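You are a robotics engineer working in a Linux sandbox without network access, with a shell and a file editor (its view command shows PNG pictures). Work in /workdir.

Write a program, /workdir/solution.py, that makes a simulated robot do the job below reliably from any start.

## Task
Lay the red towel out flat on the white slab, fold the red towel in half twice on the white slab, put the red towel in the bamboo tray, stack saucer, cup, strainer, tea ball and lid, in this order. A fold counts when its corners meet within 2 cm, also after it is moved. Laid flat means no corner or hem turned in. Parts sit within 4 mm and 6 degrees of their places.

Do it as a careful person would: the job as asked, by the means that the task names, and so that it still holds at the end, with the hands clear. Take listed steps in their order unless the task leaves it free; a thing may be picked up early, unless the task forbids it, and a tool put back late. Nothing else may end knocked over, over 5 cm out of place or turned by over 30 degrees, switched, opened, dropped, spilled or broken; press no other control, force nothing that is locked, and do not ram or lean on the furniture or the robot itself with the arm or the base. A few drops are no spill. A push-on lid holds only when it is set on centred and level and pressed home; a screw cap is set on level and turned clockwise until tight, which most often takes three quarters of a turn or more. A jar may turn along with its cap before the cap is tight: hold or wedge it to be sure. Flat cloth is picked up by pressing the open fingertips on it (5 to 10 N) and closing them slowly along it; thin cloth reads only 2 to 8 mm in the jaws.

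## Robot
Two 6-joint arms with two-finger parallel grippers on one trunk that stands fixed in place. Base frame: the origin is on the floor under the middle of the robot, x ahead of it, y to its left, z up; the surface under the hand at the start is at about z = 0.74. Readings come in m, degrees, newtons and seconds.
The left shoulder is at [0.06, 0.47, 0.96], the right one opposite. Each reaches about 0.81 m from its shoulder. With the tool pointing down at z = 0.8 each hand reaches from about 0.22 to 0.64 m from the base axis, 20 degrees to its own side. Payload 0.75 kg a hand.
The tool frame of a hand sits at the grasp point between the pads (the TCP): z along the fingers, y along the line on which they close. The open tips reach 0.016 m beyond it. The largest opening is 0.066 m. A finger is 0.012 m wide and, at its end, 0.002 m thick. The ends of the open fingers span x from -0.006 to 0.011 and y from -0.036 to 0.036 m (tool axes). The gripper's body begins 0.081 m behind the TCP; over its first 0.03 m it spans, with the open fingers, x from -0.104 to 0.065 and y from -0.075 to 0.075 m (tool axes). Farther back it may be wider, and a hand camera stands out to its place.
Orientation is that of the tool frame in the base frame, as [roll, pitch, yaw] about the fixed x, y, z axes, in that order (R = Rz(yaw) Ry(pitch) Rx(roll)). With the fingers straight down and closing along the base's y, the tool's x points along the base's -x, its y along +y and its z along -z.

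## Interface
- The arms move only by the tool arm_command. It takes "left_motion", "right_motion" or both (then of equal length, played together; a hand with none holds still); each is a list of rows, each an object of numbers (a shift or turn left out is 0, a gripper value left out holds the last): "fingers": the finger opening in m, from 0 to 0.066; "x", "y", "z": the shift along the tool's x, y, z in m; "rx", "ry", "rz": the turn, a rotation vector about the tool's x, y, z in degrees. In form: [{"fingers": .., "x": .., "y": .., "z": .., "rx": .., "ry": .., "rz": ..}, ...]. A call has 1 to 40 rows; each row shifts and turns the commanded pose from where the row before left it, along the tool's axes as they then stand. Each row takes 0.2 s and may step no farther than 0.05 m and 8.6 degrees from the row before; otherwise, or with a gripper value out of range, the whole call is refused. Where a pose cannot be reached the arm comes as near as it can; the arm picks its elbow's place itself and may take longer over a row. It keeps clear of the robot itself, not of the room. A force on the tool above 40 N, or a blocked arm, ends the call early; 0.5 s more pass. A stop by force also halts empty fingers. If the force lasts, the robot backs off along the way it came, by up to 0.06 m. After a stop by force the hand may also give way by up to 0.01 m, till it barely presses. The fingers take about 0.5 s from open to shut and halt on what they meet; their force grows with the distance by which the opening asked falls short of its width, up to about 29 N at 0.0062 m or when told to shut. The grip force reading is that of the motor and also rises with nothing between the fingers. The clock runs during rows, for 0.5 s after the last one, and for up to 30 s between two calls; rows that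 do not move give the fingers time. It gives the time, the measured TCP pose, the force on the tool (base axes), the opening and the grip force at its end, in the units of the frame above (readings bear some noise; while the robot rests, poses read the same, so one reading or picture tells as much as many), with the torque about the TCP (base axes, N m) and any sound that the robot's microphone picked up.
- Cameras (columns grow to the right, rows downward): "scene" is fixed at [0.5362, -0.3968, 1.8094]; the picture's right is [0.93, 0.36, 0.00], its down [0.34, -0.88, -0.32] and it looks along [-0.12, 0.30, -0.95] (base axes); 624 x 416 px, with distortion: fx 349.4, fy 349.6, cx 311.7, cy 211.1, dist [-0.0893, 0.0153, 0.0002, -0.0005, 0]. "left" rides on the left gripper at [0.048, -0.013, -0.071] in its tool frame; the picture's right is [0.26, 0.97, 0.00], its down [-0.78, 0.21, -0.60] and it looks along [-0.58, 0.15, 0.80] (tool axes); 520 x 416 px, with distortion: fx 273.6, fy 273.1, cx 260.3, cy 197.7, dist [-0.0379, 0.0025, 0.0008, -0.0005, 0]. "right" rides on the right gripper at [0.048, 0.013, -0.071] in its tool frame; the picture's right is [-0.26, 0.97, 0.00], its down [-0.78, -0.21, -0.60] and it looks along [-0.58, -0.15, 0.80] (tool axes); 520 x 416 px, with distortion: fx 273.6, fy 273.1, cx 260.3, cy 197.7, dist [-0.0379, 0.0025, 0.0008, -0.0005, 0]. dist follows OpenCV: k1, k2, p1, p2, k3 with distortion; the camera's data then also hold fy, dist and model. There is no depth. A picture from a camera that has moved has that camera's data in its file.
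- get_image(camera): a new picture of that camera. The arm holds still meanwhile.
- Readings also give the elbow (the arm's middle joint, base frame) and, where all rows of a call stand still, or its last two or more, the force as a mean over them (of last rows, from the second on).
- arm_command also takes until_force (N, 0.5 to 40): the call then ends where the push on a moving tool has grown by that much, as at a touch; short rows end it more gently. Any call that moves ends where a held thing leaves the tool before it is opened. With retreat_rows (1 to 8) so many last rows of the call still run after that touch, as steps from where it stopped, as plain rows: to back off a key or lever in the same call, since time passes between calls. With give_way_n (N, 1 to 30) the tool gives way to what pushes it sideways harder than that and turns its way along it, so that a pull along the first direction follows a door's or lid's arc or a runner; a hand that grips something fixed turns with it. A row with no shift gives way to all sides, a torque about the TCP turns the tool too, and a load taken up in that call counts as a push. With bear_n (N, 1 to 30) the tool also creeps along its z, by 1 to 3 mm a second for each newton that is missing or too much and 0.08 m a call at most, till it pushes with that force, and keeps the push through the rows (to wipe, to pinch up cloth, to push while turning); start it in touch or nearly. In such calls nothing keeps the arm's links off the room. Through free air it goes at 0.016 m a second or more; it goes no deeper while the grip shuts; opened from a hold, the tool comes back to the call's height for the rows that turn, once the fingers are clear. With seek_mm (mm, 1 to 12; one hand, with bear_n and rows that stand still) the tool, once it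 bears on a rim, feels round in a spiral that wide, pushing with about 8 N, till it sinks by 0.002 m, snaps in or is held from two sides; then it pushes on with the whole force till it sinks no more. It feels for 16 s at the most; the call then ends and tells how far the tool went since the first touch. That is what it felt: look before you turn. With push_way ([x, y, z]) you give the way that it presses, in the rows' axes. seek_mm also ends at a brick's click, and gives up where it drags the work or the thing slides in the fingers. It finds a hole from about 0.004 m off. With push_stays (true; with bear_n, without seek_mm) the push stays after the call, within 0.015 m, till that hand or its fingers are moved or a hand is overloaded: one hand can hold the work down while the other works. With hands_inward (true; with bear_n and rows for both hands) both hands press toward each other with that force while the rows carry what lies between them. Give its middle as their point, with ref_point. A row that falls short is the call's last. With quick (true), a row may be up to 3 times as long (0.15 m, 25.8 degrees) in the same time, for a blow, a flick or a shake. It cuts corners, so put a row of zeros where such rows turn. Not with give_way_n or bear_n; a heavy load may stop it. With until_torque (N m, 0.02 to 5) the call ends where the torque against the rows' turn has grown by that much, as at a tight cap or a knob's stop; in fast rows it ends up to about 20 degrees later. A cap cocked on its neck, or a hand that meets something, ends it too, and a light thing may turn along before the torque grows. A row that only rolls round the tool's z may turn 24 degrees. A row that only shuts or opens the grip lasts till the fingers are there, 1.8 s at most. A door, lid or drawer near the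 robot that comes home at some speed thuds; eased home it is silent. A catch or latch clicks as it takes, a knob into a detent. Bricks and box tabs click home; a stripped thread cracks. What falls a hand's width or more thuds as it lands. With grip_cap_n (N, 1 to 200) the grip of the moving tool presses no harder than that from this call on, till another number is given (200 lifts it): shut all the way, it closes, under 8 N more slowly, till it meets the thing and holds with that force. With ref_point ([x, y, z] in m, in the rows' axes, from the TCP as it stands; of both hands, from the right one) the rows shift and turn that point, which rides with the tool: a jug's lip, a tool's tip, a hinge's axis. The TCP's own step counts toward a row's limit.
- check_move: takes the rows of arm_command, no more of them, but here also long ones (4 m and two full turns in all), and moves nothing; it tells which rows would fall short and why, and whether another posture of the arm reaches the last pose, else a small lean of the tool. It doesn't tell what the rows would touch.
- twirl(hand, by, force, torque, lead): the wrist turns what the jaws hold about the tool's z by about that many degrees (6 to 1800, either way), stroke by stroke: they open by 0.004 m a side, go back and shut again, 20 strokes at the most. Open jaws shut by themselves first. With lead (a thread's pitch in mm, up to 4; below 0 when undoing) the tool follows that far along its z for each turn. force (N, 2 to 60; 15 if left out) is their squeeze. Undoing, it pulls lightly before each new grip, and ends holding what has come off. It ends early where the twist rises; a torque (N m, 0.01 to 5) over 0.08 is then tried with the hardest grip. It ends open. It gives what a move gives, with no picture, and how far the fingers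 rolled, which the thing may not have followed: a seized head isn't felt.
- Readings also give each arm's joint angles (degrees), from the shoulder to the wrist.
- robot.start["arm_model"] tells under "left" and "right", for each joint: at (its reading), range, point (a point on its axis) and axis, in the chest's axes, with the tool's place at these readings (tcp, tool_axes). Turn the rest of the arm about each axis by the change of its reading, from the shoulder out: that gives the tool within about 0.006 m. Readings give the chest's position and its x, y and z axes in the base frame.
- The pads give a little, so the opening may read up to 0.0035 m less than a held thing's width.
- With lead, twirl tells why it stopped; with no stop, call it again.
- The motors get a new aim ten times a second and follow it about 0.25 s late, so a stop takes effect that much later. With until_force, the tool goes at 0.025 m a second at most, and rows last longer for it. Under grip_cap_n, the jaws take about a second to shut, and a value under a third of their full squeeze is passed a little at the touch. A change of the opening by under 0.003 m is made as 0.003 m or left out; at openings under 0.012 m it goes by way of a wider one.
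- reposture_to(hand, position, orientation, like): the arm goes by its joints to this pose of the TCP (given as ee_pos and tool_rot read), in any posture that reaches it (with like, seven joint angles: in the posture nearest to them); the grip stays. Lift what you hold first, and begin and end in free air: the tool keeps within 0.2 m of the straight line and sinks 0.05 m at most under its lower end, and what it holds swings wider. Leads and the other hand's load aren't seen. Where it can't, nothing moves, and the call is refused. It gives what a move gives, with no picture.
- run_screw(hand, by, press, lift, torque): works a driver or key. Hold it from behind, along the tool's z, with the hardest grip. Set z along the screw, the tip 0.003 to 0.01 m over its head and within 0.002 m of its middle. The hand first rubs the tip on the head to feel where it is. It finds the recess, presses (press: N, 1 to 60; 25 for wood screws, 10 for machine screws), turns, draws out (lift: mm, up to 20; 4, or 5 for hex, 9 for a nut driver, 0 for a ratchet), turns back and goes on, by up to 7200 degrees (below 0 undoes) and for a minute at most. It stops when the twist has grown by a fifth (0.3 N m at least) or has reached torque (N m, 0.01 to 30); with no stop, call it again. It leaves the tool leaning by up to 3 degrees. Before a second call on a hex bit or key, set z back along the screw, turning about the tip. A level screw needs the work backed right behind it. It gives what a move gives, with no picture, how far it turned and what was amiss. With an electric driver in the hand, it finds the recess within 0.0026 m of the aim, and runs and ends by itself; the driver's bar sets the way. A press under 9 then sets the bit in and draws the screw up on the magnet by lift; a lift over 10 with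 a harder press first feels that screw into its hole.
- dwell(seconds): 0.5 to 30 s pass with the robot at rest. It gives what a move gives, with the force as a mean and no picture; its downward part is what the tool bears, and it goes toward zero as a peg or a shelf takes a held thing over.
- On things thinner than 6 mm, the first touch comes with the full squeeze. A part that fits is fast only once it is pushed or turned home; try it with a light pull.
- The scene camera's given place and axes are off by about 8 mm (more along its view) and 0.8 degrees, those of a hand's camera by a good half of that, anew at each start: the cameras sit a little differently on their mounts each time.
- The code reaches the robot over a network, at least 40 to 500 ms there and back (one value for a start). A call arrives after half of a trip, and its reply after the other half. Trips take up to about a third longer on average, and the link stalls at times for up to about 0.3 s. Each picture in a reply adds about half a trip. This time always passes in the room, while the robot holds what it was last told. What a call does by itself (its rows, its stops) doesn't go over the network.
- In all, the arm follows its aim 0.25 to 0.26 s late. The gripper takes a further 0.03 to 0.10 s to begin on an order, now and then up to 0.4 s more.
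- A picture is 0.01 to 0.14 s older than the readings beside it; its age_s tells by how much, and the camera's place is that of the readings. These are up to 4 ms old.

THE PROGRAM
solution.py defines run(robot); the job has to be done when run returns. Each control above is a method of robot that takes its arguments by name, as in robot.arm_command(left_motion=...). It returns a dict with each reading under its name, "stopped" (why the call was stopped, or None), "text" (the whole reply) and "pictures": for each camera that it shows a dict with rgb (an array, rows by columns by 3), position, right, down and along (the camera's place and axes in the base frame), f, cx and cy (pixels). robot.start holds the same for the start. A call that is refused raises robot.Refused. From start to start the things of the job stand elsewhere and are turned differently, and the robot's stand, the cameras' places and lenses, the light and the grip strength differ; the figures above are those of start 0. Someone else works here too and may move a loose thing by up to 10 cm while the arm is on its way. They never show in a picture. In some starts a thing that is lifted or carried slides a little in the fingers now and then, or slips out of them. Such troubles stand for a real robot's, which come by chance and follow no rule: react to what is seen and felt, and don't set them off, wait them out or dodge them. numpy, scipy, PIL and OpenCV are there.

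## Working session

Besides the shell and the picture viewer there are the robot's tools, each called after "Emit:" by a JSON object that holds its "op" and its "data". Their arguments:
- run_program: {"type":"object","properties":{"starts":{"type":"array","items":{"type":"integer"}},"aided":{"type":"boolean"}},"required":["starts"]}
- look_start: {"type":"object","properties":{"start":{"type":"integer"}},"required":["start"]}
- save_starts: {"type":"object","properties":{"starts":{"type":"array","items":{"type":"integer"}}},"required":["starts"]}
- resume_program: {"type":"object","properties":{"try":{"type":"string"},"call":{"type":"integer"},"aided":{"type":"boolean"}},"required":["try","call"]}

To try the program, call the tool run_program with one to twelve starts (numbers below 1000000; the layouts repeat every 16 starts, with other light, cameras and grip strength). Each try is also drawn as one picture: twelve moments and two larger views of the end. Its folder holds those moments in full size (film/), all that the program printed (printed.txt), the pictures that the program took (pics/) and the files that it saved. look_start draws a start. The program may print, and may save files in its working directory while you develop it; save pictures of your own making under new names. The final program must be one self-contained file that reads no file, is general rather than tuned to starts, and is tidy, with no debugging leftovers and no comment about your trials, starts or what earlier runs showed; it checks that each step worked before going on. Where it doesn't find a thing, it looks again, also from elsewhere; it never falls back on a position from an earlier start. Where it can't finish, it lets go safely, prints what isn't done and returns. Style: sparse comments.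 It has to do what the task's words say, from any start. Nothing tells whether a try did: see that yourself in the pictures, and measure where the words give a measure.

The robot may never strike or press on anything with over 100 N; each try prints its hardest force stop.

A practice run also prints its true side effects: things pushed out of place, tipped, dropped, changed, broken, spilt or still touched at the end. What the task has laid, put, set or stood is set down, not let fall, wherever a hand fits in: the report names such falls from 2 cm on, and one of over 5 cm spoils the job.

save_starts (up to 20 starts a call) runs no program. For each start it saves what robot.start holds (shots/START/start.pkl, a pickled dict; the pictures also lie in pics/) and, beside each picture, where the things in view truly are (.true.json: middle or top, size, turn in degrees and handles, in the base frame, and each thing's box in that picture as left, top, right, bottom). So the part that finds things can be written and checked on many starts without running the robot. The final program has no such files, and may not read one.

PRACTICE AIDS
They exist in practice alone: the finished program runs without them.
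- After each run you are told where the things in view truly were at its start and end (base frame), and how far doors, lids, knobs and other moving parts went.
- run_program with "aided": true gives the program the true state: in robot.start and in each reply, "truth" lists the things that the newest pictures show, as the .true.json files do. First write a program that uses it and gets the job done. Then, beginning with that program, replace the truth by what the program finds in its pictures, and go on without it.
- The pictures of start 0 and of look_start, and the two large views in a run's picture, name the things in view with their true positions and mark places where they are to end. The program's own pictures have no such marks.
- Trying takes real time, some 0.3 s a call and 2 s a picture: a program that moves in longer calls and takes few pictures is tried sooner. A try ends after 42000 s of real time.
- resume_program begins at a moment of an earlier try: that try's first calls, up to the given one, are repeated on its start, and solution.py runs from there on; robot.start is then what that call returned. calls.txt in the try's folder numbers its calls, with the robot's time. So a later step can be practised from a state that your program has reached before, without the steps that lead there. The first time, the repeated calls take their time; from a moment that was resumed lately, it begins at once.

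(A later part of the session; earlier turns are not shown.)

```bash
cd /workdir && cat src/base.py src/dev.py
```

```text
from functools import cached_property

import numpy as np
import cv2
from scipy import ndimage, optimize
from scipy.spatial.transform import Rotation as Rot

TIP = np.array([0.003, 0.0, 0.016])     # middle of the fingertips, tool axes
UPPER, FORE, WRIST = np.array([0.0595, 0.0, 0.3]), 0.3, 0.2
LOW = np.radians([-170, -100, 24, -170, 16, -172])
HIGH = np.radians([170, 68, 174, 170, 123, 172])
BAND = np.radians([0.12, 0.7, 0.4, 0.25, 0.22, 0.15])      # how far friction holds a joint behind its order
STIFF = np.array([45.0, 160, 140, 12, 35, 12])              # N m a radian
BODY_BALLS = [(x, y, -0.089, 0.017) for x in (-0.014, 0.014) for y in (-0.06, -0.03, 0, 0.03, 0.06)] + \
             [(-0.085, 0, -0.115, 0.031), (-0.045, 0, -0.125, 0.02), (0, 0, -0.125, 0.032), (0, 0, -0.16, 0.032)]
FINGER_BALLS = [(0.003, 0.001, 0.011, 0.006), (0.002, 0.005, -0.004, 0.011), (0.001, 0.008, -0.027, 0.018), (0, 0.008, -0.055, 0.027)]
SHUT_FINGERS = np.array([(x, s * y, z) for s in (-1, 1) for xs, y, z in (((-2, 9), 4, 16), ((-12, 14), 17, -14), ((-28, 26), 42, -45)) for x in xs]) / 1000
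OPEN = 0.066
SLAB = (0.4, 0.5)
UP = np.array([0.0, 0.0, 1.0])


class Trouble(Exception):
    pass


class Slip(Exception):
    pass


# ---------------------------------------------------------------- geometry

def unit(v):
    v = np.asarray(v, float)
    return v / max(np.linalg.norm(v), 1e-9)


def dist(a, b):
    return float(np.linalg.norm(np.asarray(a)[:2] - np.asarray(b)[:2]))


def heading(v):
    return np.degrees(np.arctan2(v[1], v[0]))


def direction(deg):
    return np.array([np.cos(np.radians(deg)), np.sin(np.radians(deg)), 0.0])


def wrap(angle, period=360.0):
    return (angle + period / 2) % period - period / 2


def at(p, z):
    return np.array([p[0], p[1], z], float)


def about_y(a):
    c, s = np.cos(a), np.sin(a)
    return np.array([[c, 0, s], [0, 1, 0], [-s, 0, c]])


def about_z(a):
    c, s = np.cos(a), np.sin(a)
    return np.array([[c, -s, 0], [s, c, 0], [0, 0, 1]])


def turned(vector):
    return cv2.Rodrigues(np.array(vector, float))[0]


def turn_between(Ra, Rb):
    return Rot.from_matrix(Ra.T @ Rb).as_rotvec()


def tool(yaw, tilt=0.0, spin=0.0):
    """Fingers down, leaning by tilt toward the heading yaw and closing across it, then spun about their own axis."""
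    return about_z(np.radians(yaw)) @ about_y(np.radians(180 - tilt)) @ about_z(np.radians(spin))


# ---------------------------------------------------------------- arms

class Hand:
    """Poses are those of the fingertips' middle; joint vectors are in radians, without the offsets the motors don't see."""

    def __init__(self, name, start):
        self.name, self.side = name, 1.0 if name == 'left' else -1.0
        self.shoulder = np.array(start['chest position'], float) + start['arm_model'][name]['point'][1]
        self.offset, self.shift = np.zeros(6), np.zeros(3)
        self.mount = self.load = None
        self.read(start)
        self.order = self.aim = self.slack = self.q

    def links(self, q):
        upper = about_z(q[0]) @ about_y(q[1])
        fore = upper @ about_y(q[2])
        R = fore @ about_z(q[3]) @ about_y(q[4]) @ about_z(q[5])
        elbow = self.shoulder + self.shift + upper @ UPPER
        wrist = elbow + FORE * fore[:, 2]
        return elbow, wrist, wrist + WRIST * R[:, 2], R

    def forward(self, q):
        _, _, tcp, R = self.links(q)
        return tcp + R @ TIP, R

    def inverse(self, tip, R, near):
        w = tip - R @ TIP - WRIST * R[:, 2] - self.shoulder - self.shift
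        upper, crook = np.linalg.norm(UPPER), np.arctan2(UPPER[0], UPPER[2])
        bend = np.arccos(np.clip((w @ w - upper ** 2 - FORE ** 2) / (2 * upper * FORE), -1, 1))
        rise = np.arctan2(np.hypot(w[0], w[1]), w[2]) - np.arctan2(FORE * np.sin(bend), upper + FORE * np.cos(bend))
        arm = [np.arctan2(w[1], w[0]), rise - crook, bend + crook]
        M = (about_z(arm[0]) @ about_y(arm[1] + arm[2])).T @ R
        a, b, c = np.arctan2(M[1, 2], M[0, 2]), np.arccos(np.clip(M[2, 2], -1, 1)), np.arctan2(M[2, 1], -M[2, 0])
        return near + wrap(np.array(arm + [a, b, c]) - near, 2 * np.pi)

    def read(self, reply):
        n, s = self.name, -self.side
        j = reply[n + '_joint angles']
        R = Rot.from_euler('xyz', reply[n + '_tool_rot'], degrees=True).as_matrix()
        rough = np.radians([s * j[0], j[1], j[3], s * j[4], j[5], s * j[6]])
        fine = self.inverse(reply[n + '_ee_pos'] + self.shift + R @ TIP, R, rough)
        self.q = fine if np.abs(fine - rough).max() < 0.01 else rough
        self.gap, self.grip, self.force = reply[n + '_finger_gap'], reply[n + '_grip_force'], np.array(reply[n + '_ft_force'], float)

    def order_for(self, aim, gain=1.0):
        """The order that brings the joints to aim: friction holds each a dead band behind its order, at slack."""
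        change = aim - self.slack
        moves = np.abs(change) > 0.15 * BAND
        self.slack = np.where(moves, self.slack + change, self.slack)
        self.order = np.where(moves, self.slack + np.sign(change) * BAND - (1 - gain) * change, self.order)
        self.aim = aim
        return self.order

    def row(self, a, b):
        (_, _, p, R), (_, _, p2, R2) = self.links(a), self.links(b)
        return [*map(float, R.T @ (p2 - p)), *map(float, np.degrees(turn_between(R, R2)))]

    def pushing(self, q, force):
        """The aim at which the soft joints push with this force where the fingertips are held up at q."""
        tip = self.forward(q)[0]
        return q + np.array([(self.forward(q + 1e-4 * e)[0] - tip) @ force for e in np.eye(6)]) / 1e-4 / STIFF

    @property
    def pose(self):
        return self.forward(self.q + self.offset)

    @property
    def tip(self):
        return self.pose[0]

    @property
    def goal(self):
        return self.forward(self.aim + self.offset)

    def bearing(self, p):
        return heading(np.asarray(p)[:2] - self.shoulder[:2])

    def reaches(self, tip, R, spare=0.0):
        q = self.inverse(np.asarray(tip, float), R, np.array([0, 0, 1, 0, 1.0, 0]))
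        return bool(np.all(q > LOW + np.radians(spare)) and np.all(q < HIGH - np.radians(spare)))

    def tilt_for(self, tip, yaw, wish=0.0):
        """The tilt nearest to wish with which tip is reached with ease, or None."""
        tilts = sorted(np.arange(-45.0, 80.0), key=lambda t: abs(t - wish))
        return next((t for t in tilts if self.reaches(tip, tool(yaw, t), 4)), None)

    def lean(self, tip, yaw=None, wish=0.0):
        yaw = self.bearing(tip) if yaw is None else yaw
        tilt = self.tilt_for(tip, yaw, wish)
        if tilt is None:
            raise Trouble(f'the {self.name} hand does not reach {np.round(tip, 2)}')
        return tool(yaw, tilt)

    def ease(self, tip, R, spare=4.0):
        """R, leant toward or away from the shoulder by as little as the reach needs."""
        axis = np.cross(direction(self.bearing(tip)), UP)
        for tilt in sorted(np.radians(np.arange(-60.0, 80.0, 2)), key=abs):
            if self.reaches(tip, turned(tilt * axis) @ R, spare):
                return turned(tilt * axis) @ R
        raise Trouble(f'the {self.name} hand does not reach {np.round(tip, 2)}')

    def balls(self, tip, R, gap=OPEN):
        """Centres and radii of balls that fill the hand and the forearm."""
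        fingers = [(x, s * (gap / 2 + y), z, r) for s in (-1, 1) for x, y, z, r in FINGER_BALLS]
        own = np.array(BODY_BALLS + fingers + [(0.05, -0.013 * self.side, -0.073, 0.017)])
        elbow, wrist, tcp, _ = self.links(self.inverse(np.asarray(tip, float), R, np.array([0, 0, 1, 0, 1.0, 0])))
        return np.r_[tcp + own[:, :3] @ R.T, np.linspace(wrist, elbow, 7)], np.r_[own[:, 3], [0.035] * 7]


def space(a, b):
    """Least distance between two sets of balls."""
    return float((np.linalg.norm(a[0][:, None] - b[0], axis=2) - a[1][:, None] - b[1]).min())


class Rig:
    def __init__(self, robot):
        self.robot = robot
        self.left, self.right = Hand('left', robot.start), Hand('right', robot.start)
        self.hands = (self.left, self.right)
        self.last = robot.start
        self.table = 0.74
        self.scene = self.slab = self.slab_yaw = self.border = self.tray_home = None
        self.white, self.leeway = {}, 0.0

    def command(self, **arguments):
        """True if all rows were played."""
        try:
            self.last = self.robot.arm_command(**arguments)
        except self.robot.Refused:
            print('!! refused', sys.exc_info()[1]) #D
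            return False
        for h in self.hands:
            h.read(self.last)
        return not (self.last['stopped'] or 'short by' in self.last['text'])

    def spacing(self, steps):
        states = {h: steps.get(h, (h.q, None)) for h in self.hands}
        return space(*(h.balls(*h.forward(q + h.offset), opening or h.gap) for h, (q, opening) in states.items()))

    def send(self, tracks, free=True, gain=1.0, **options):
        """tracks: hand -> [(joints, opening)], one a row. True if all rows were played."""
        rows, longest = {h: [] for h in tracks}, np.array([0.045, 7.8]) * (3.28 if options.get('quick') else 1)
        if min(self.spacing(dict(zip(tracks, steps))) for steps in zip(*tracks.values())) < min(self.spacing({}) - 0.004, 0):
            raise Trouble('the hands would meet')
        for steps in zip(*tracks.values()):
            before = {h: h.order for h in tracks}
            moves = {h: h.order_for(aim, gain) - before[h] for h, (aim, _) in zip(tracks, steps)}
            for n in range(1, 200):
                parts = [[h.row(before[h] + moves[h] * k / n, before[h] + moves[h] * (k + 1) / n) for k in range(n)] for h in tracks]
                if np.all(np.linalg.norm(np.reshape(parts, (-1, 2, 3)), axis=2) < longest):
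                    break
            for h, own, (_, opening) in zip(tracks, parts, steps):
                grip = {} if opening is None else {'fingers': float(np.clip(opening, 0, OPEN))}
                rows[h] += [dict(zip(('x', 'y', 'z', 'rx', 'ry', 'rz'), row), **grip) for row in own]
        played = all(self.command(**{h.name + '_motion': r[k:k + 40] for h, r in rows.items()}, **options) for k in range(0, len(rows[h]), 40))
        for h in tracks:
            if not played:
                h.order = h.aim = h.slack = h.q
            elif free:
                h.order, h.slack = h.order + h.q - h.slack, h.q
        return played

    def go(self, goals, step=0.03, turn=6.0, rest=0, press=0.0, slant=0.0, **options):
        """goals: hand -> (tip, rotation, opening) or a list of such; None keeps a value. The hands move together."""
        goals = {h: g if isinstance(g, list) else [g] for h, g in goals.items()}
        tracks = {h: [] for h in goals}
        now = {h: h.goal for h in goals}
        for k in range(len(next(iter(goals.values())))):
            legs, n = {}, 1
            for h, g in goals.items():
                tip, R, opening = (tuple(g[k]) + (None, None))[:3]
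                tip, R = now[h][0] if tip is None else np.asarray(tip, float), now[h][1] if R is None else R
                legs[h] = (*now[h], tip, turn_between(now[h][1], R), opening)
                n = max(n, np.linalg.norm(tip - now[h][0]) / step, np.degrees(np.linalg.norm(legs[h][3])) / turn)
                now[h] = (tip, R)
            n = int(np.ceil(n - 1e-6))
            for h, (a, Ra, b, w, opening) in legs.items():
                for i in range(1, n + 1):
                    near, tip = (tracks[h][-1][0] if tracks[h] else h.aim) + h.offset, a + (b - a) * i / n
                    q = h.inverse(tip, h.ease(tip, Ra @ turned(w * i / n), 0), near)
                    tracks[h].append((q - h.offset, opening))
        if press:
            tracks, options['free'] = {h: [(h.pushing(q, press * (slant - UP)), opening) for q, opening in t] for h, t in tracks.items()}, False
        return self.send({h: t + [t[-1]] * rest for h, t in tracks.items()}, **options)

    def settle(self, hands, within=0.0015, tries=3, height=None):
        """Repeats the last aim till the fingertips are there, within that much aside and that height."""
        for _ in range(tries):
            off = [h for h in hands if dist(h.tip, h.goal[0]) > within or abs(h.tip[2] - h.goal[0][2]) > (height or within)]
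            if off:
                self.send({h: [(h.aim, None)] * 2 for h in off}, gain=0.5)

    def fingers(self, hands, opening, **options):
        """Moves only the fingers, and waits till they stand."""
        for _ in range(6):
            before = [h.gap for h in hands]
            self.command(**{h.name + '_motion': [{'fingers': float(opening)}] for h in hands}, **options)
            if all(abs(h.gap - gap) < 0.0004 or abs(h.gap - opening) < 0.001 for h, gap in zip(hands, before)):
                break

    def picture(self, camera):
        return self.robot.get_image(camera=camera)['pictures'][camera]

    def look(self, hand=None):
        return self.place(View(self.picture(hand.name if hand else 'scene'), hand))

    def place(self, view):
        hand = view.hand
        if self.scene is None:
            return view
        view.white = self.white[hand]
        view.clear = np.ones(view.rgb.shape[:2], np.uint8)
        if hand:
            _, _, tcp, R = hand.links(hand.q + hand.offset)
            view.p, view.R = tcp + R @ hand.mount[0], R @ hand.mount[1]
            if hand.gap > 0.02:
                view.clear[hand.fingers] = 0
            else:
                cv2.fillConvexPoly(view.clear, cv2.convexHull(view.pixels(tcp + SHUT_FINGERS @ R.T).astype(np.int32)), 0)
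        else:
            view.p, view.R = self.scene
        return view

import pickle
np.set_printoptions(precision=4, suppress=True, linewidth=200)
LOG, MOVES = [], []
def truth(rig, name='red towel', reply=None):
    for t in (reply or rig.last).get('truth') or []:
        if t['name'] == name: return t
import sys
_look = Rig.look
def look(self, hand=None, tag=None):
    if tag is None:
        f, names = sys._getframe(1), []
        while f and len(names) < 8:
            if not f.f_code.co_name.startswith('<'): names.append(f.f_code.co_name)
            f = f.f_back
        tag = next(n for n in names if n not in ('overview', 'stand_back', 'hover', 'see_end', 'look_past'))
    else: names = ['']
    v = _look(self, hand); LOG[-1].update(p=v.p, R=v.R, tag=tag, table=self.table)
    if names[0] == 'overview': tell(self, '%s #%d' % (tag, len(LOG) - 1))
    return v
Rig.look = look
def picture(self, cam):
    self.seen = self.robot.get_image(camera=cam); pic = self.seen['pictures'][cam]
    LOG.append(dict(tag='', cam=cam, pic=dict(pic, rgb=cv2.imencode('.jpg', pic['rgb'], [cv2.IMWRITE_JPEG_QUALITY, 93, cv2.IMWRITE_JPEG_SAMPLING_FACTOR, cv2.IMWRITE_JPEG_SAMPLING_FACTOR_444])[1]), truth=self.seen.get('truth'), q={h.name: h.q.copy() for h in self.hands}, gap={h.name: h.gap for h in self.hands}, off={h.name: h.offset.copy() for h in self.hands}, clock=self.last['clock'], call=len(MOVES)))
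    return pic
Rig.picture = picture
_send = Rig.send
def send(self, tracks, **o):
    n = len(next(iter(tracks.values())))
    least = min(space(*(h.balls(*h.forward((tracks[h][k][0] if h in tracks else h.q) + h.offset), (tracks[h][k][1] if h in tracks else None) or h.gap) for h in self.hands)) for k in range(n - 1, -1, -2))
    if least < 0.012: print('!! hands %.0f mm apart' % (least * 1000), self.last['clock'])
    ok = _send(self, tracks, **o)
    MOVES.append({h.name: dict(aim=h.aim.copy(), goal=h.goal[0], order=h.order.copy(), q=h.q.copy(), F=h.force.copy(), gap=h.gap, moved=h in tracks, tip=h.tip) for h in self.hands} | dict(ok=ok, stopped=self.last['stopped'], clock=self.last['clock'], text=self.last['text'], n=len(next(iter(tracks.values()))), o=o))
    if not ok and not o.get('until_force') and 'held thing' not in str(self.last['stopped']): print('!! call not played', self.last['clock'], self.last['stopped'], [l for l in self.last['text'].split('\n') if 'short' in l])
    return ok
Rig.send = send
def state(rig, tag, h=None):
    s = '%-8s t=%.0f ' % (tag, rig.last['clock'])
    for k in ([h] if h else rig.hands):
        s += '%s %s gap %.4f F %s | ' % (k.name[0], k.tip, k.gap, k.force)
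    print(s)
def towel(rig, tag, show=True):
    rig.look(None, tag)
    t = truth(rig, reply=rig.seen)
    if t and show: print('  towel', tag, t['own_corners'], t['lies_open'], t['top_z'], {k: v for k, v in t.items() if k not in ('name', 'centre', 'corners', 'own_corners', 'lies_open', 'top_z', 'box')} or '')
    return t
def save(**extra):
    pickle.dump(dict(pics=LOG, moves=MOVES, **extra), open('log.pkl', 'wb'))

def mine(rig, p):
    s = np.array(truth(rig, 'white slab', rig.start0)['top'])
    return (np.array(p) - s) @ about_z(rig.slab_yaw).T + rig.slab
def corners_now(rig, tag, show=True):
    t = towel(rig, tag, False); c = mine(rig, t['own_corners'])
    if show: print('  towel', tag, (c * 1000).round().astype(int).tolist(), t['lies_open'], t['top_z'])
    return c
def keep(rig):
    return dict(border=rig.border, table=rig.table, slab=rig.slab, slab_yaw=rig.slab_yaw, scene=rig.scene, hands={h.name: (h.offset, h.shift, h.mount, h.fingers) for h in rig.hands},
                white={h.name if h else 'scene': w for h, w in rig.white.items()})
def resume(rig, run):
    if len(run) == 3:
        import glob
        key = lambda st: np.round(st['pictures']['scene']['position'] if 'scene' in st.get('pictures', {}) else rig.robot.get_image(camera='scene')['pictures']['scene']['position'], 4).tolist()
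        me = key({})
        run = next(d.split('/')[-2] for d in glob.glob(f'/workdir/runs/{run}_start*/log.pkl') if key(pickle.load(open(d, 'rb'))['start0']) == me)
    S = pickle.load(open(f'/workdir/runs/{run}/log.pkl', 'rb'))
    rig.start0 = S.get('start0', S['start']); S = S['state']
    rig.table, rig.slab, rig.slab_yaw, rig.scene = S['table'], S['slab'], S['slab_yaw'], S['scene']
    rig.white = {None: S['white']['scene']}; rig.border = S.get('border') or rig.slab[1] + 0.24
    for h in rig.hands:
        h.offset, h.shift, h.mount, h.fingers = S['hands'][h.name]; rig.white[h] = S['white'][h.name]

def run(robot):
    dog = threading.Timer(float(open('/workdir/dog.txt').read()), lambda: (save(start=robot.start, start0=rig.start0, state=keep(rig)), os._exit(3))); dog.daemon = True; dog.start()
    rig = Rig(robot); rig.start0 = robot.start
    try: job(rig)
    except Trouble as e: print('TROUBLE', e)
    finally: save(start=robot.start, start0=rig.start0, state=keep(rig))

def variant():
    lines = open('/workdir/variant.txt').read().strip().split('\n')
    open('/workdir/variant.txt', 'w').write('\n'.join(lines[1:]) + '\n')
    print('VARIANT', lines[0]); return eval(lines[0])
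def spreadof(rig, tag):
    t = towel(rig, tag, False); c = mine(rig, t['own_corners'])
    d = max(dist(a, b) for a in c for b in c)
    print('  %s spread %.0f' % (tag, d * 1000), ((c - at(c.mean(0), rig.table)) * 1000).round().astype(int).tolist(), 'at', c.mean(0)[:2].round(3), t['lies_open'], t['top_z'])
    return c, mine(rig, t['corners'])
def press_open(rig, hands, to=0.064, force=3):
    down = {h: h.aim for h in hands}
    rig.send({h: [(h.pushing(-force * UP), o) for o in np.linspace(0, to, int(to / 0.008) + 1)] for h in hands}, free=False)
    for h in hands: h.aim = down[h]
    rig.go({h: (h.goal[0] + 0.05 * UP,) for h in hands}, step=0.015)
def audit(rig, path, gap=0.01):
    L, R = rig.hands
    print('  audit', [('' if all(h.reaches(*p[h][:2], 1) for h in p) else 'X', round(space(*(h.balls(*p[h][:2], gap) for h in rig.hands)) * 1000),
          round(min((b[0][:, 2] - b[1])[:14].min() - rig.table for b in (h.balls(*p[h][:2], gap) for h in rig.hands)) * 1000)) for p in path])
    return path
def true_tray(rig):
    rig.look(None, 'tray'); t = truth(rig, 'towel tray', rig.seen)
    return at(mine(rig, t['top']), rig.table), wrap(t['yaw'] + 90 + np.degrees(rig.slab_yaw), 180)
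def off_truth(rig, part, foot, axis):
    t = truth(rig, {'saucer': 'green saucer', 'cup': 'green tea cup', 'strainer': 'tea strainer', 'tea ball': 'pressed tea ball', 'lid': 'green cup lid'}[part.name], rig.seen)
    return '' if not t else 'T%s t%d' % (((foot + axis * part.height / 2 - mine(rig, t['centre'])) * 1000).round(1), t['tilt'])
def tea_report(rig):
    T = {t['name']: t for d in LOG for t in d['truth'] or []}
    c = [np.array(T[n]['centre']) for n in ('green saucer', 'green tea cup', 'tea strainer', 'pressed tea ball', 'green cup lid')]
    print('TEA', [('%.1f' % (dist(c[a], c[b]) * 1000), '%.0f' % ((c[a][2] - c[b][2]) * 1000)) for a, b in ((1, 0), (2, 1), (3, 2), (4, 2))], rig.last['clock'])
import builtins, io
_out = open('mine.txt', 'w')
def print(*a, **k):
    builtins.print(*a, **k, file=_out); _out.flush()
    if str(a[0]).startswith(('TEA', 'TROUBLE', 'RESULT', 'Not done')): builtins.print(*a, **k)
def tell(rig, tag):
    t = truth(rig, reply=rig.seen)
    if t: print('  [%s t=%.0f]' % (tag, rig.last['clock']), ((mine(rig, t['own_corners']) - rig.table * UP) * 1000).round().astype(int).tolist(), 'open', t['lies_open'], 'top', t['top_z'])
    return t

def from_corner(rig, p):
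    t = truth(rig, reply=rig.seen)
    if not t: return ''
    d = np.linalg.norm(mine(rig, t['own_corners']) - p, axis=1); return 'T c%d %.0f' % (d.argmin(), d.min() * 1000)
def held_corners(rig):
    if not rig.robot.start.get('truth'): return ''
    rig.look(None, 'taut'); return [from_corner(rig, h.tip) for h in rig.hands]
import threading, os
def layers(rig, tag, origin, yaw, fresh=True):
    if not rig.robot.start.get('truth') and not rig.seen.get('truth'): return
    if fresh: rig.look(None, tag)
    t = truth(rig, reply=rig.seen)
    if not t: return print('  ', tag, 'hidden')
    c = mine(rig, t['own_corners']); A = np.array([direction(yaw), direction(yaw + 90), UP]).T
    f = lambda p: ((p - at(origin, rig.table)) @ A * 1000).round().astype(int).tolist()
    d = lambda a, b: round(np.linalg.norm(c[a] - c[b]) * 1000)
    print(tag, 't=%.0f' % rig.last['clock'], 'pairs', d(0, 1), d(2, 3), 'cross', d(0, 3), d(1, 2), 'all', max(d(a, b) for a in range(4) for b in range(4)), f(c), *(['hands', f(rig.left.tip), f(rig.right.tip), rig.left.gap, rig.right.gap] if fresh else []))
    return max(v for v in (d(0, 1), d(2, 3), d(0, 3), d(1, 2), 1) if v < 300)
def close_look(rig, tag, middle, yaw, width):
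    spots = {h: at(middle + 0.015 * direction(yaw) + h.side * max(width / 2, 0.1) * direction(yaw + 90), rig.table + 0.09) for h in rig.hands}
    rig.go({h: (h.goal[0], h.ease(h.goal[0], tool(yaw)), OPEN) for h in rig.hands}, turn=7)
    rig.go({h: (p, h.ease(p, tool(yaw)), OPEN) for h, p in spots.items()}, rest=1)
    for h in rig.hands: rig.look(h, tag)
def pile(rig, tag, yaw, fresh=True):
    if not rig.robot.start.get('truth') and not rig.seen.get('truth'): return
    if fresh: rig.look(None, tag)
    t = truth(rig, reply=rig.seen)
    if t:
        c = mine(rig, t['own_corners']); layers(rig, tag, c.mean(0), yaw, False); print('      at', (c.mean(0)[:2] * 1000).round(), 'top', t['top_z'], 'gap', rig.right.gap)
def lowest(rig, h):
    t = truth(rig, reply=rig.seen)
    return t and 'T %.3f' % (h.tip[2] - mine(rig, t['own_corners'])[:, 2].min())
def sides(rig, sheet):
    if dist(*sheet.corners[[0, 3]]) < 0.3: return
    ps = {h: (sheet.corners[k], tool(-90 * h.side + 20 * h.side, 35)) for h, k in zip(rig.hands, (0, 3))}
    rig.go({h: (p - 0.06 * R[:, 2] + 0.02 * UP, h.ease(p, R), OPEN) for h, (p, R) in ps.items() if h is rig.right})
    rig.look(rig.right, 'side')

def fold_views(rig, sheet, floor):
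    c = sheet.corners
    if dist(*c[[0, 3]]) > 0.3: hover(rig, {h: c[k] + 0.015 * inward_at(c, k) for h, k in zip(rig.hands, (0, 3))})
    else:
        h = nearer_hand(rig, c[1]); hover(rig, {h: c[1] + 0.015 * inward_at(c, 1)})
    park(rig)
def skew_now(rig, tag, skew):
    t = truth(rig, reply=rig.seen); T = ''
    if t:
        c = mine(rig, t['own_corners']); c = [c[np.argmax(c @ direction(a))] for a in (45, 135, 225, 315)]
        T = '(%.0f)' % (500 * (dist(c[0], c[2]) - dist(c[1], c[3])))
    print('  ', tag, ('%.0f' % (skew * 1000) if skew else '') + T)
import traceback
LIMIT = 9e9
def failed(rig):
    print('FAILED', repr(sys.exc_info()[1]), [l.split(' in ')[-1] + l.split(',')[1][5:] for l in traceback.format_exc().split('\n') if 'File' in l][1:], rig.last['clock'])
```

```bash
cd /workdir && cat src/cam.py src/cloth.py src/towel.py
```

```text
# ---------------------------------------------------------------- cameras

class View:
    """A picture with the place and axes that its camera really had."""

    def __init__(self, picture, hand=None):
        self.rgb, self.hand = picture['rgb'], hand
        self.K = np.array([[picture['f'], 0, picture['cx']], [0, picture.get('fy', picture['f']), picture['cy']], [0, 0, 1.0]])
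        self.lens = np.array(picture.get('dist', np.zeros(5)), float)
        u, _, v = np.linalg.svd(np.array([picture['right'], picture['down'], picture['along']], float).T)
        self.p, self.R = np.array(picture['position'], float), u @ v
        self.f = self.K[0, 0]

    def pixels(self, points):
        c = (np.asarray(points, float) - self.p) @ self.R
        depth = np.where(c[..., 2] > 1e-3, c[..., 2], np.nan)
        x, y = c[..., 0] / depth, c[..., 1] / depth
        k1, k2, p1, p2, k3 = self.lens
        r = x * x + y * y
        r = np.where(r < 2.5, r, np.nan)
        s = 1 + r * (k1 + r * (k2 + r * k3))
        u, v = x * s + 2 * p1 * x * y + p2 * (r + 2 * x * x), y * s + p1 * (r + 2 * y * y) + 2 * p2 * x * y
        return np.nan_to_num(np.stack([u * self.K[0, 0] + self.K[0, 2], v * self.K[1, 1] + self.K[1, 2]], -1), nan=-1e4)

    def sights(self, pixels):
        """Lines of sight in the camera's own axes."""
        pixels = np.asarray(pixels, float).reshape(-1, 1, 2)
        if not len(pixels):
            return np.zeros((0, 3))
        stop = (cv2.TERM_CRITERIA_COUNT, 20, 0)
        flat = cv2.undistortPointsIter(pixels, self.K, self.lens, None, None, stop).reshape(-1, 2)
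        return np.c_[flat, np.ones(len(flat))]

    def on_plane(self, pixels, z):
        rays = self.sights(pixels) @ self.R.T
        return self.p + rays * ((z - self.p[2]) / np.minimum(rays[:, 2], -1e-3))[:, None]

    def within(self, pixels, margin=2):
        h, w = self.rgb.shape[:2]
        return np.all((pixels >= margin) & (pixels <= np.array([w, h]) - 1 - margin), -1)


def sample(image, pixels):
    pixels = np.asarray(pixels, float)
    if image.ndim == 3:
        return np.stack([sample(image[..., k], pixels) for k in range(image.shape[2])], -1)
    return ndimage.map_coordinates(image, [pixels[..., 1], pixels[..., 0]], order=1, mode='nearest')


def edge_points(image, least):
    """Sub-pixel edge points of a smooth one-channel image, with normals toward the brighter side."""
    gx, gy = cv2.Sobel(image, cv2.CV_32F, 1, 0) / 8, cv2.Sobel(image, cv2.CV_32F, 0, 1) / 8
    size = np.hypot(gx, gy)
    ys, xs = np.nonzero(size[4:-4, 4:-4] > least)
    ys, xs = ys + 4, xs + 4
    points, mid = np.c_[xs, ys].astype(float), size[ys, xs]
    normals = np.c_[gx[ys, xs], gy[ys, xs]] / mid[:, None]
    back, front = sample(size, points - normals), sample(size, points + normals)
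    crest = (mid >= back) & (mid > front)
    shift = 0.5 * (back - front) / np.minimum(back - 2 * mid + front, -1e-6)
    return (points + shift[:, None] * normals)[crest], normals[crest]


def bamboo(rgb):
    r, g, b = np.moveaxis(rgb, -1, 0)
    return (g - b > 1.02 * (r - g)) & (g - b > 0.15 * g) & (r > 0.98 * g) & (r > 0.3)


def slab_edges(view):
    """Points where white borders on wood, and the normals toward the white."""
    rgb = cv2.GaussianBlur(view.rgb.astype(np.float32), (0, 0), 1.0) + 1
    points, normals = edge_points(np.ascontiguousarray(rgb[..., 2]), 7)
    white, wood = sample(rgb, points + 3.5 * normals), sample(rgb, points - 3.5 * normals)
    r, g, b = (wood / white).T
    keep = (white[:, 2] > 100) & (white[:, 0] < 1.3 * white[:, 2]) & (wood[:, 0] > 55)
    keep &= (r > 1.3 * b) & (r < 2.6 * b) & (r > 1.15 * g) & (r < 1.7 * g) & (g > 1.1 * b)
    for way in (3.5, 6, 9, 13, 18):
        keep &= ~bamboo(sample(rgb, points - way * normals) / white)
    return points[keep], normals[keep]


def rectangle(centre, yaw, size, z):
    """Corners, counter-clockwise from the near right one."""
    signs = np.array([[-1, -1], [1, -1], [1, 1], [-1, 1]]) * np.asarray(size) / 2
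    return at(centre, z) + np.c_[signs, np.zeros(4)] @ about_z(yaw).T


def find_slab(view, z):
    """Rough centre and yaw of the slab: its edge points vote for them."""
    points, normals = slab_edges(view)
    spots = view.on_plane(points, z)[:, :2]
    along = view.on_plane(points + normals[:, ::-1] * [1, -1], z)[:, :2] - spots
    inward = view.on_plane(points + normals, z)[:, :2] - spots
    across = along[:, ::-1] * [1, -1] / np.linalg.norm(along, axis=1)[:, None]
    across *= np.sign(np.sum(across * inward, 1))[:, None]
    grid = np.stack(np.meshgrid(np.arange(0.2, 0.8, 0.008), np.arange(-0.4, 0.4, 0.008)), -1).reshape(-1, 2)
    best = (0, None, 0)
    for yaw in np.radians(np.arange(-20, 21, 2)):
        axes, votes = about_z(yaw)[:2, :2], np.zeros(len(grid))
        local, facing, centres = spots @ axes, across @ axes, grid @ axes
        for k in (0, 1):
            for sign in (-1, 1):
                own = local[facing[:, k] * -sign > 0.95][::2]
                near = np.abs(own[:, k] - centres[:, k, None] - sign * SLAB[k] / 2) < 0.008
                near &= np.abs(own[:, 1 - k] - centres[:, 1 - k, None]) < SLAB[1 - k] / 2
                votes += np.sqrt(near.sum(1))
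        if votes.max() > best[0]:
            best = (votes.max(), grid[votes.argmax()], yaw)
    return best[1:] if best[0] > 10 else None


def off_line(p, R, sights, a, b):
    """Angle by which each sight misses the line from a to b, and the line's normal in the picture."""
    normal = R.T @ np.cross(b - p, a - p)
    normal /= np.hypot(normal[0], normal[1])
    return sights @ normal, normal[:2]


# ---------------------------------------------------------------- seeing the towel

LONG, SHORT = 0.39, 0.27
STRIP, PACKET = (LONG, SHORT / 2), (SHORT / 2, LONG / 2)


def redness(rgb):
    r, g, b = np.moveaxis(rgb, -1, 0)
    return (r - g - 1.35 * np.maximum(g - b, 0)) / (r + 0.08)


class Top:
    """What a view shows of a level square, as seen from above: rows run along x, columns along y."""

    def __init__(self, view, centre, half, step):
        self.view, self.step, self.origin = view, step, np.asarray(centre, float) - [half, half, 0]
        n = int(2 * half / step)
        pixels = view.pixels(self.places(np.stack(np.meshgrid(np.arange(n), np.arange(n)), -1))).astype(np.float32)
        self.rgb = cv2.remap(view.rgb, pixels, None, cv2.INTER_LINEAR).astype(np.float32) / view.white
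        self.seen = cv2.remap(view.clear, pixels, None, cv2.INTER_NEAREST) > 0

    @cached_property
    def open(self):
        return self.shaped(self.seen, cv2.MORPH_ERODE, 0.008)

    @cached_property
    def red(self):
        return redness(self.rgb)

    @cached_property
    def cloth(self):
        pink = self.shaped((self.red > 0.075) & (self.rgb[..., 0] - self.rgb[..., 1] > 0.03) & self.seen, cv2.MORPH_OPEN, 0.002)
        red = self.shaped(pink & (self.red > 0.3), cv2.MORPH_OPEN, 0.004)
        return ndimage.binary_fill_holes(ndimage.binary_propagation(red, mask=self.shaped(pink, cv2.MORPH_CLOSE, 0.012)))

    @cached_property
    def points(self):
        return self.places(np.argwhere(self.cloth)[:, ::-1])

    @cached_property
    def rim(self):
        """Points of the cloth's outline where it is in plain view, and the ways into the cloth from them."""
        pieces = [np.zeros((2, 0, 3))]
        for line in self.outlines():
            inward = np.cross(UP, np.roll(line, -5, 0) - np.roll(line, 5, 0)) / 0.01
            pieces.append(np.array([line, inward])[:, self.value(self.open, line) > 0.99])
        return np.concatenate(pieces, 1)

    def shaped(self, mask, how, width):
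        n = int(width / self.step) | 1
        disc = cv2.getStructuringElement(cv2.MORPH_ELLIPSE, (n, n))
        return cv2.morphologyEx(mask.astype(np.uint8), how, disc, borderType=cv2.BORDER_CONSTANT, borderValue=0) > 0

    def places(self, pixels):
        pixels = np.asarray(pixels, float)
        return self.origin + self.step * np.stack([pixels[..., 1], pixels[..., 0], 0 * pixels[..., 0]], -1)

    def pixels(self, places):
        return (np.asarray(places, float) - self.origin)[..., 1::-1] / self.step

    def value(self, image, places):
        return sample(image.astype(np.float32), self.pixels(places))

    def outlines(self):
        """Of each piece of cloth, counter-clockwise, a point a millimetre."""
        for line in cv2.findContours(self.cloth.astype(np.uint8), cv2.RETR_EXTERNAL, cv2.CHAIN_APPROX_NONE)[0]:
            if cv2.contourArea(line) * self.step ** 2 > 5e-4:
                line = self.places(ndimage.gaussian_filter1d(line[:, 0].astype(float), 0.8, axis=0, mode='wrap'))
                line = np.r_[line, line[:1]]
                way = np.r_[0, np.cumsum(np.linalg.norm(np.diff(line, axis=0), axis=1))]
                yield np.array([np.interp(np.arange(0, way[-1], 0.001), way, k) for k in line.T]).T

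    def grain(self, places):
        """Heading of the stripes there, up to a quarter turn, and how clear it is."""
        smooth = cv2.GaussianBlur(self.red, (0, 0), 0.0008 / self.step)
        slope = self.value(cv2.Sobel(smooth, -1, 0, 1), places) + 1j * self.value(cv2.Sobel(smooth, -1, 1, 0), places)
        total = np.sum(slope ** 4 / (np.abs(slope) ** 2 + 1e-9))
        return np.degrees(np.angle(total)) / 4, abs(total) / (np.sum(np.abs(slope) ** 2) + 1e-9)


def angles_of(line, span):
    """The inner angle at each point of an outline, between the points that many before and after it."""
    ahead, behind = np.roll(line, -span, 0) - line, np.roll(line, span, 0) - line
    return np.degrees(np.arctan2(np.cross(ahead, behind)[:, 2], np.sum(ahead * behind, 1))) % 360


def straight(points):
    """Middle and direction of the line through the points, and how far they stray from it."""
    middle = points.mean(0)
    way = np.linalg.svd(points - middle)[2][0]
    way *= np.sign(way @ (points[-1] - points[0]))
    return middle, way, float(np.sqrt(np.mean(np.cross(points - middle, way)[:, 2] ** 2)))


class Corner:
    """Where two straight edges of the outline meet. flaw is under 1 for a corner of the towel; ear is how much of its tip is missing."""

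    def __init__(self, top, line, k):
        legs = [line[(k + s * np.arange(16, 46)) % len(line)] for s in (1, -1)]
        legs = [leg[top.value(top.open, leg) > 0.99] for leg in legs]
        self.flaw, self.point = np.inf, line[k]
        if min(map(len, legs)) < 12:
            return
        (p, a, bent_a), (q, b, bent_b) = map(straight, legs)
        self.point = p + a * np.cross(q - p, b)[2] / (np.cross(a, b)[2] + 1e-9)
        self.edges, self.inward = (a, b), unit(a + b)
        self.ear = float(np.linalg.norm(line - self.point, axis=1).min())
        steps = np.arange(0.008, 0.05, 0.001)
        inside = self.point + steps[:, None, None] * a + steps[:, None] * b
        grain, clear = top.grain(inside[top.value(top.cloth & top.open, inside) > 0.99])
        self.flaws = np.array([abs(np.degrees(np.arccos(np.clip(a @ b, -1, 1))) - 90) / 20, max(bent_a, bent_b) / 0.002, self.ear / 0.022,
                               abs(wrap(grain - heading(self.inward) - 45, 90)) / 14, (1 - clear) / 0.7])
        self.flaw = float(self.flaws.max() + 0.1 * self.flaws.sum()) / 1.3


def find_corners(top):
    found = []
    for line in top.outlines():
        angle = angles_of(line, 28)
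        peaks = (angle < 135) & (angle == ndimage.minimum_filter1d(angle, 35, mode='wrap')) & (top.value(top.open, line) > 0.99)
        found += [Corner(top, line, k) for k in np.nonzero(peaks)[0]]
    return sorted((c for c in found if c.flaw < 3), key=lambda c: c.flaw)


def box_of(top):
    """Corners of the least rectangle round the cloth, counter-clockwise."""
    box = np.array([at(p, top.origin[2]) for p in cv2.boxPoints(cv2.minAreaRect(top.points[:, :2].astype(np.float32)))])
    return box if np.cross(box[1] - box[0], box[2] - box[1])[2] > 0 else box[::-1]


class Sheet:
    """The cloth as a four-cornered shape of this size (across, along the heading about yaw).

    Corners run counter-clockwise from the far left one, and each side follows its corner.
    lack is what each side falls short of its length, waist the same between the sides (along, across); depth runs through the middle."""

    def __init__(self, top, size=(LONG, SHORT), yaw=0.0):
        line, box = max(top.outlines(), key=len), box_of(top)
        self.share = len(top.points) * top.step ** 2 / np.prod(size)
        self.yaw = yaw + wrap(heading(box[1] - box[0]) - yaw, 90)
        ends = [int(np.argmax(line @ direction(self.yaw + turn))) for turn in (45, 135, 225, 315)]
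        sides = [np.roll(line, -a, 0)[:(b - a) % len(line) + 1] - line[a] for a, b in zip(ends, np.roll(ends, -1))]
        self.corners, self.angles = line[ends], ndimage.minimum_filter1d(angles_of(line, 20), 9, mode='wrap')[ends]
        self.lack = np.tile(size[::-1], 2) - [np.linalg.norm(side[-1]) for side in sides]
        self.dents = np.array([np.abs(np.cross(side, unit(side[-1]))[:, 2]).max() for side in sides])
        self.lines = [straight(start + side[len(side) // 6:len(side) - len(side) // 6])[:2] for start, side in zip(self.corners, sides)]
        self.waist = [size[1 - k] - abs((self.lines[1 - k][0] - self.lines[3 - k][0]) @ direction(self.yaw + 90 * k)) for k in (0, 1)]
        far = line - self.lines[3][0]
        self.depth = np.cross(self.lines[3][1], far)[np.abs(far @ self.lines[3][1]) < 0.03, 2].max(initial=0)
        k = int(size[0] > size[1])
        self.yaw = yaw + wrap(heading(self.lines[k][1] - self.lines[k + 2][1]) - yaw, 90)
        self.middle = at(sum((self.lines[1 - k][0] + self.lines[3 - k][0]) @ way / 2 * way for k in (0, 1) for way in [direction(self.yaw + 90 * k)]), line[0, 2])
        along, across = (line @ about_z(np.radians(self.yaw))).T[:2]
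        self.excess = np.array([[np.ptp(a[np.abs(b - spot) < 0.008]) - length for spot in np.linspace(b.max() - 0.022, b.min() + 0.022, 4)]
                                for a, b, length in ((along, across, size[1]), (across, along, size[0]))])
        print('   sheet %.3f yaw %.0f' % (self.share, self.yaw), self.angles.round(), (self.lack * 1000).round(), (self.dents * 1000).round(), (np.array(self.waist) * 1000).round(), round(self.depth * 1000)) #D


def edge_between(left, right):
    """Middle, heading into the cloth and width."""
    return (left + right) / 2, heading(left - right) - 90, dist(left, right)


# ---------------------------------------------------------------- handling the towel

BITE = 0.022        # how far inside a corner the fingers close


def holds(h):
    return 0.0007 < h.gap < 0.016


def other(rig, h):
    return rig.right if h is rig.left else rig.left


def nearer_hand(rig, p):
    return min(rig.hands, key=lambda h: dist(h.shoulder, p))


def nearest_x(rig):
    return max(rig.slab[0] - 0.2, 0.245)


def has_room(rig, points):
    """Whether a hand there keeps clear of the robot's stand and the tea things."""
    return (points[..., 0] > nearest_x(rig) - 0.015) & (points[..., 1] < rig.border - 0.03)


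def carry(h, p, tilt=0.0, yaw=None):
    p = np.array(p, float)
    return p, h.lean(p, yaw, tilt)


def draw(rig, path, **options):
    """Moves hands that hold the towel through these poses. Raises Slip if one loses it."""
    for _ in range(3):
        played = rig.go({h: [poses[h] for poses in path] for h in path[0]}, **options)
        if not all(holds(h) for h in path[0]):
            print('   SLIP', [(h.gap, h.tip) for h in path[0]]) #D
            raise Slip
        if played:
            break
        path = path[int(np.argmin([sum(np.linalg.norm(h.tip - poses[h][0]) for h in poses) for poses in path])):]


def overview(rig, height=0.001):
    top = Top(rig.look(), rig.slab + [0, -0.1, height], 0.56, 0.002)
    if not list(top.outlines()):
        raise Trouble('the towel was not found')
    return top


def stand_back(rig, height=0.001):
    """An overview with the hands out of the way. Notes how far the tea things reach onto the slab."""
    park(rig)
    top = overview(rig, height)
    dark = (top.rgb[..., 0] < 0.6) & top.seen & ~top.shaped(top.cloth, cv2.MORPH_DILATE, 0.012)
    slab = cv2.fillConvexPoly(np.zeros(dark.shape, np.uint8), top.pixels(rectangle(rig.slab, rig.slab_yaw, SLAB, 0)).astype(np.int32), 1)
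    patches, count = ndimage.label(top.shaped(dark & (slab > 0), cv2.MORPH_OPEN, 0.014))
    spans = [top.places(np.argwhere(patches == k + 1)[:, ::-1])[:, 1] - rig.slab[1] for k in range(count)]
    rig.border = rig.slab[1] + max(min([0.24] + [y.min() for y in spans if y.max() > 0.235]), 0.12)
    return top


def facing(h, p, distance=0.12):
    """A pose from which the open fingers point at p."""
    tools = [tool(h.bearing(p), tilt) for tilt in sorted(range(-40, 60, 2), key=abs)]
    R = next((R for R in tools if h.reaches(p - distance * R[:, 2], R, 4)), None)
    if R is None:
        raise Slip
    return p - distance * R[:, 2], R, OPEN


def hover(rig, spots):
    """A close view of each hand's spot."""
    rig.go({h: facing(h, at(p, rig.table)) for h, p in spots.items()})
    return {h: Top(rig.look(h), at(p, rig.table + 0.001), 0.15, 0.001) for h, p in spots.items()}


def squeeze(rig, hands):
    """Jaws that meet soft cloth early stop with little force; shut anew, they press it flat."""
    for _ in range(2):
        weak = [h for h in hands if holds(h) and h.grip < 12]
        if weak:
            rig.go({h: (None, None, h.gap + 0.003) for h in weak}, free=False)
            rig.go({h: (None, None, 0) for h in weak}, rest=1, free=False)


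def pinch(rig, poses, force=1.0):
    """Gathers the cloth with the fingertips on the table, and eases off to shut them."""
    rig.go({h: [(p + 0.05 * UP, R, OPEN), (p + 0.012 * UP, R)] for h, (p, R) in poses.items()})
    rig.settle(poses, 0.002)
    rig.go({h: (p - 0.002 * UP, R) for h, (p, R) in poses.items()}, step=0.005, free=False)
    down = {h: h.aim for h in poses}
    e1 = {h: h.tip - poses[h][0] for h in poses} #D
    for _ in range(3):
        rows = int(max(h.gap for h in poses) / 0.009) + 1
        if rig.send({h: [(h.pushing(down[h], -force * UP), w) for w in [None, *np.linspace(h.gap, 0.014, rows + 1)[1:]]] for h in poses}, free=False):
            break
    for _ in range(3):
        if rig.send({h: [(down[h], 0)] * 2 for h in poses}, free=False):
            break
    g0 = {h: (h.gap, h.grip) for h in poses} #D
    squeeze(rig, poses)
    for h in poses: print('  pinch', h.name, poses[h][0][:2], 'tilt %.0f' % np.degrees(np.arccos(-poses[h][1][2, 2])), 'down', (e1[h] * 1000).round(1), 'shut', ((h.tip - poses[h][0]) * 1000).round(1), 'gap', h.gap, h.grip, g0[h], 't', rig.last['clock']) #D
    return all(holds(h) for h in poses)


def let_go(rig, hands):
    rig.go({h: [(None, None, max(h.gap, 0.012)), (None, None, max(h.gap, 0.024)), (h.tip + 0.05 * UP,),
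                (*carry(h, at(h.tip, max(h.tip[2] + 0.05, rig.table + 0.12))), OPEN)] for h in hands}, step=0.02)


def put_down(rig):
    """Draws what the hands hold down onto the table and lets go."""
    holding = [h for h in rig.hands if holds(h)]
    for hands in [h for h in rig.hands if h not in holding], holding:
        if hands and hands is holding and hands[0].tip[2] > rig.table + 0.04:
            middle = np.mean([h.tip for h in hands], 0)
            end = at([0.3 if middle[0] > 0.42 else 0.5, 0.06 * sum(h.side for h in hands) - 0.02], rig.table + 0.03)
            rig.go({h: (h.tip + end - middle,) for h in hands}, step=0.02, free=False)
        if hands:
            rig.fingers(hands, 0.03)
            rig.go({h: (at(h.tip, max(h.tip[2], rig.table + 0.14)),) for h in hands})
            park(rig, hands)


def slide(rig, start, goal, spots):
    """Moves the towel from start to goal (centre, heading) under fingertips pressed on each hand's spot (ahead, left)."""
    def poses(share, height):
        centre, yaw = (a + share * (b - a) for a, b in zip(start, goal))
        taut = 1 + 0.04 * share * (len(spots) - 1)
        places = {h: at(centre + ahead * direction(yaw) + taut * left * direction(yaw + 90), rig.table + height) for h, (ahead, left) in spots.items()}
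        return {h: (p, h.ease(p, tool(yaw - (start[1] + goal[1]) / 2 - 45 * h.side), 1), 0.03) for h, p in places.items()}

    for height in (0.08, 0.015):
        rig.go(poses(0, height))
    rig.go(poses(0, -0.004), step=0.006, free=False)
    rig.go({h: [poses(share, -0.004)[h] for share in (0.33, 0.67, 1)] for h in spots}, step=0.01, free=False)
    rig.go(poses(1, 0.06), step=0.015)


def pull(rig, sheet, shift):
    """Draws the spread towel along the table by its leading side. Gives it as it lies then."""
    centre, spot = sheet.corners.mean(0), unit(at(shift, 0)) * [0.07, 0.15, 0]
    slide(rig, (centre, 0.0), (centre + shift + 0.008 * unit(shift), 0.0), {nearer_hand(rig, centre + spot + shift): spot[:2]})
    return Sheet(stand_back(rig))


def turn_strip(rig, strip, centre, yaw):
    slide(rig, (strip.middle, strip.yaw), (centre, yaw), {h: (0, 0.13 * h.side) for h in rig.hands})
    return Sheet(stand_back(rig, 0.004), STRIP, yaw)
```

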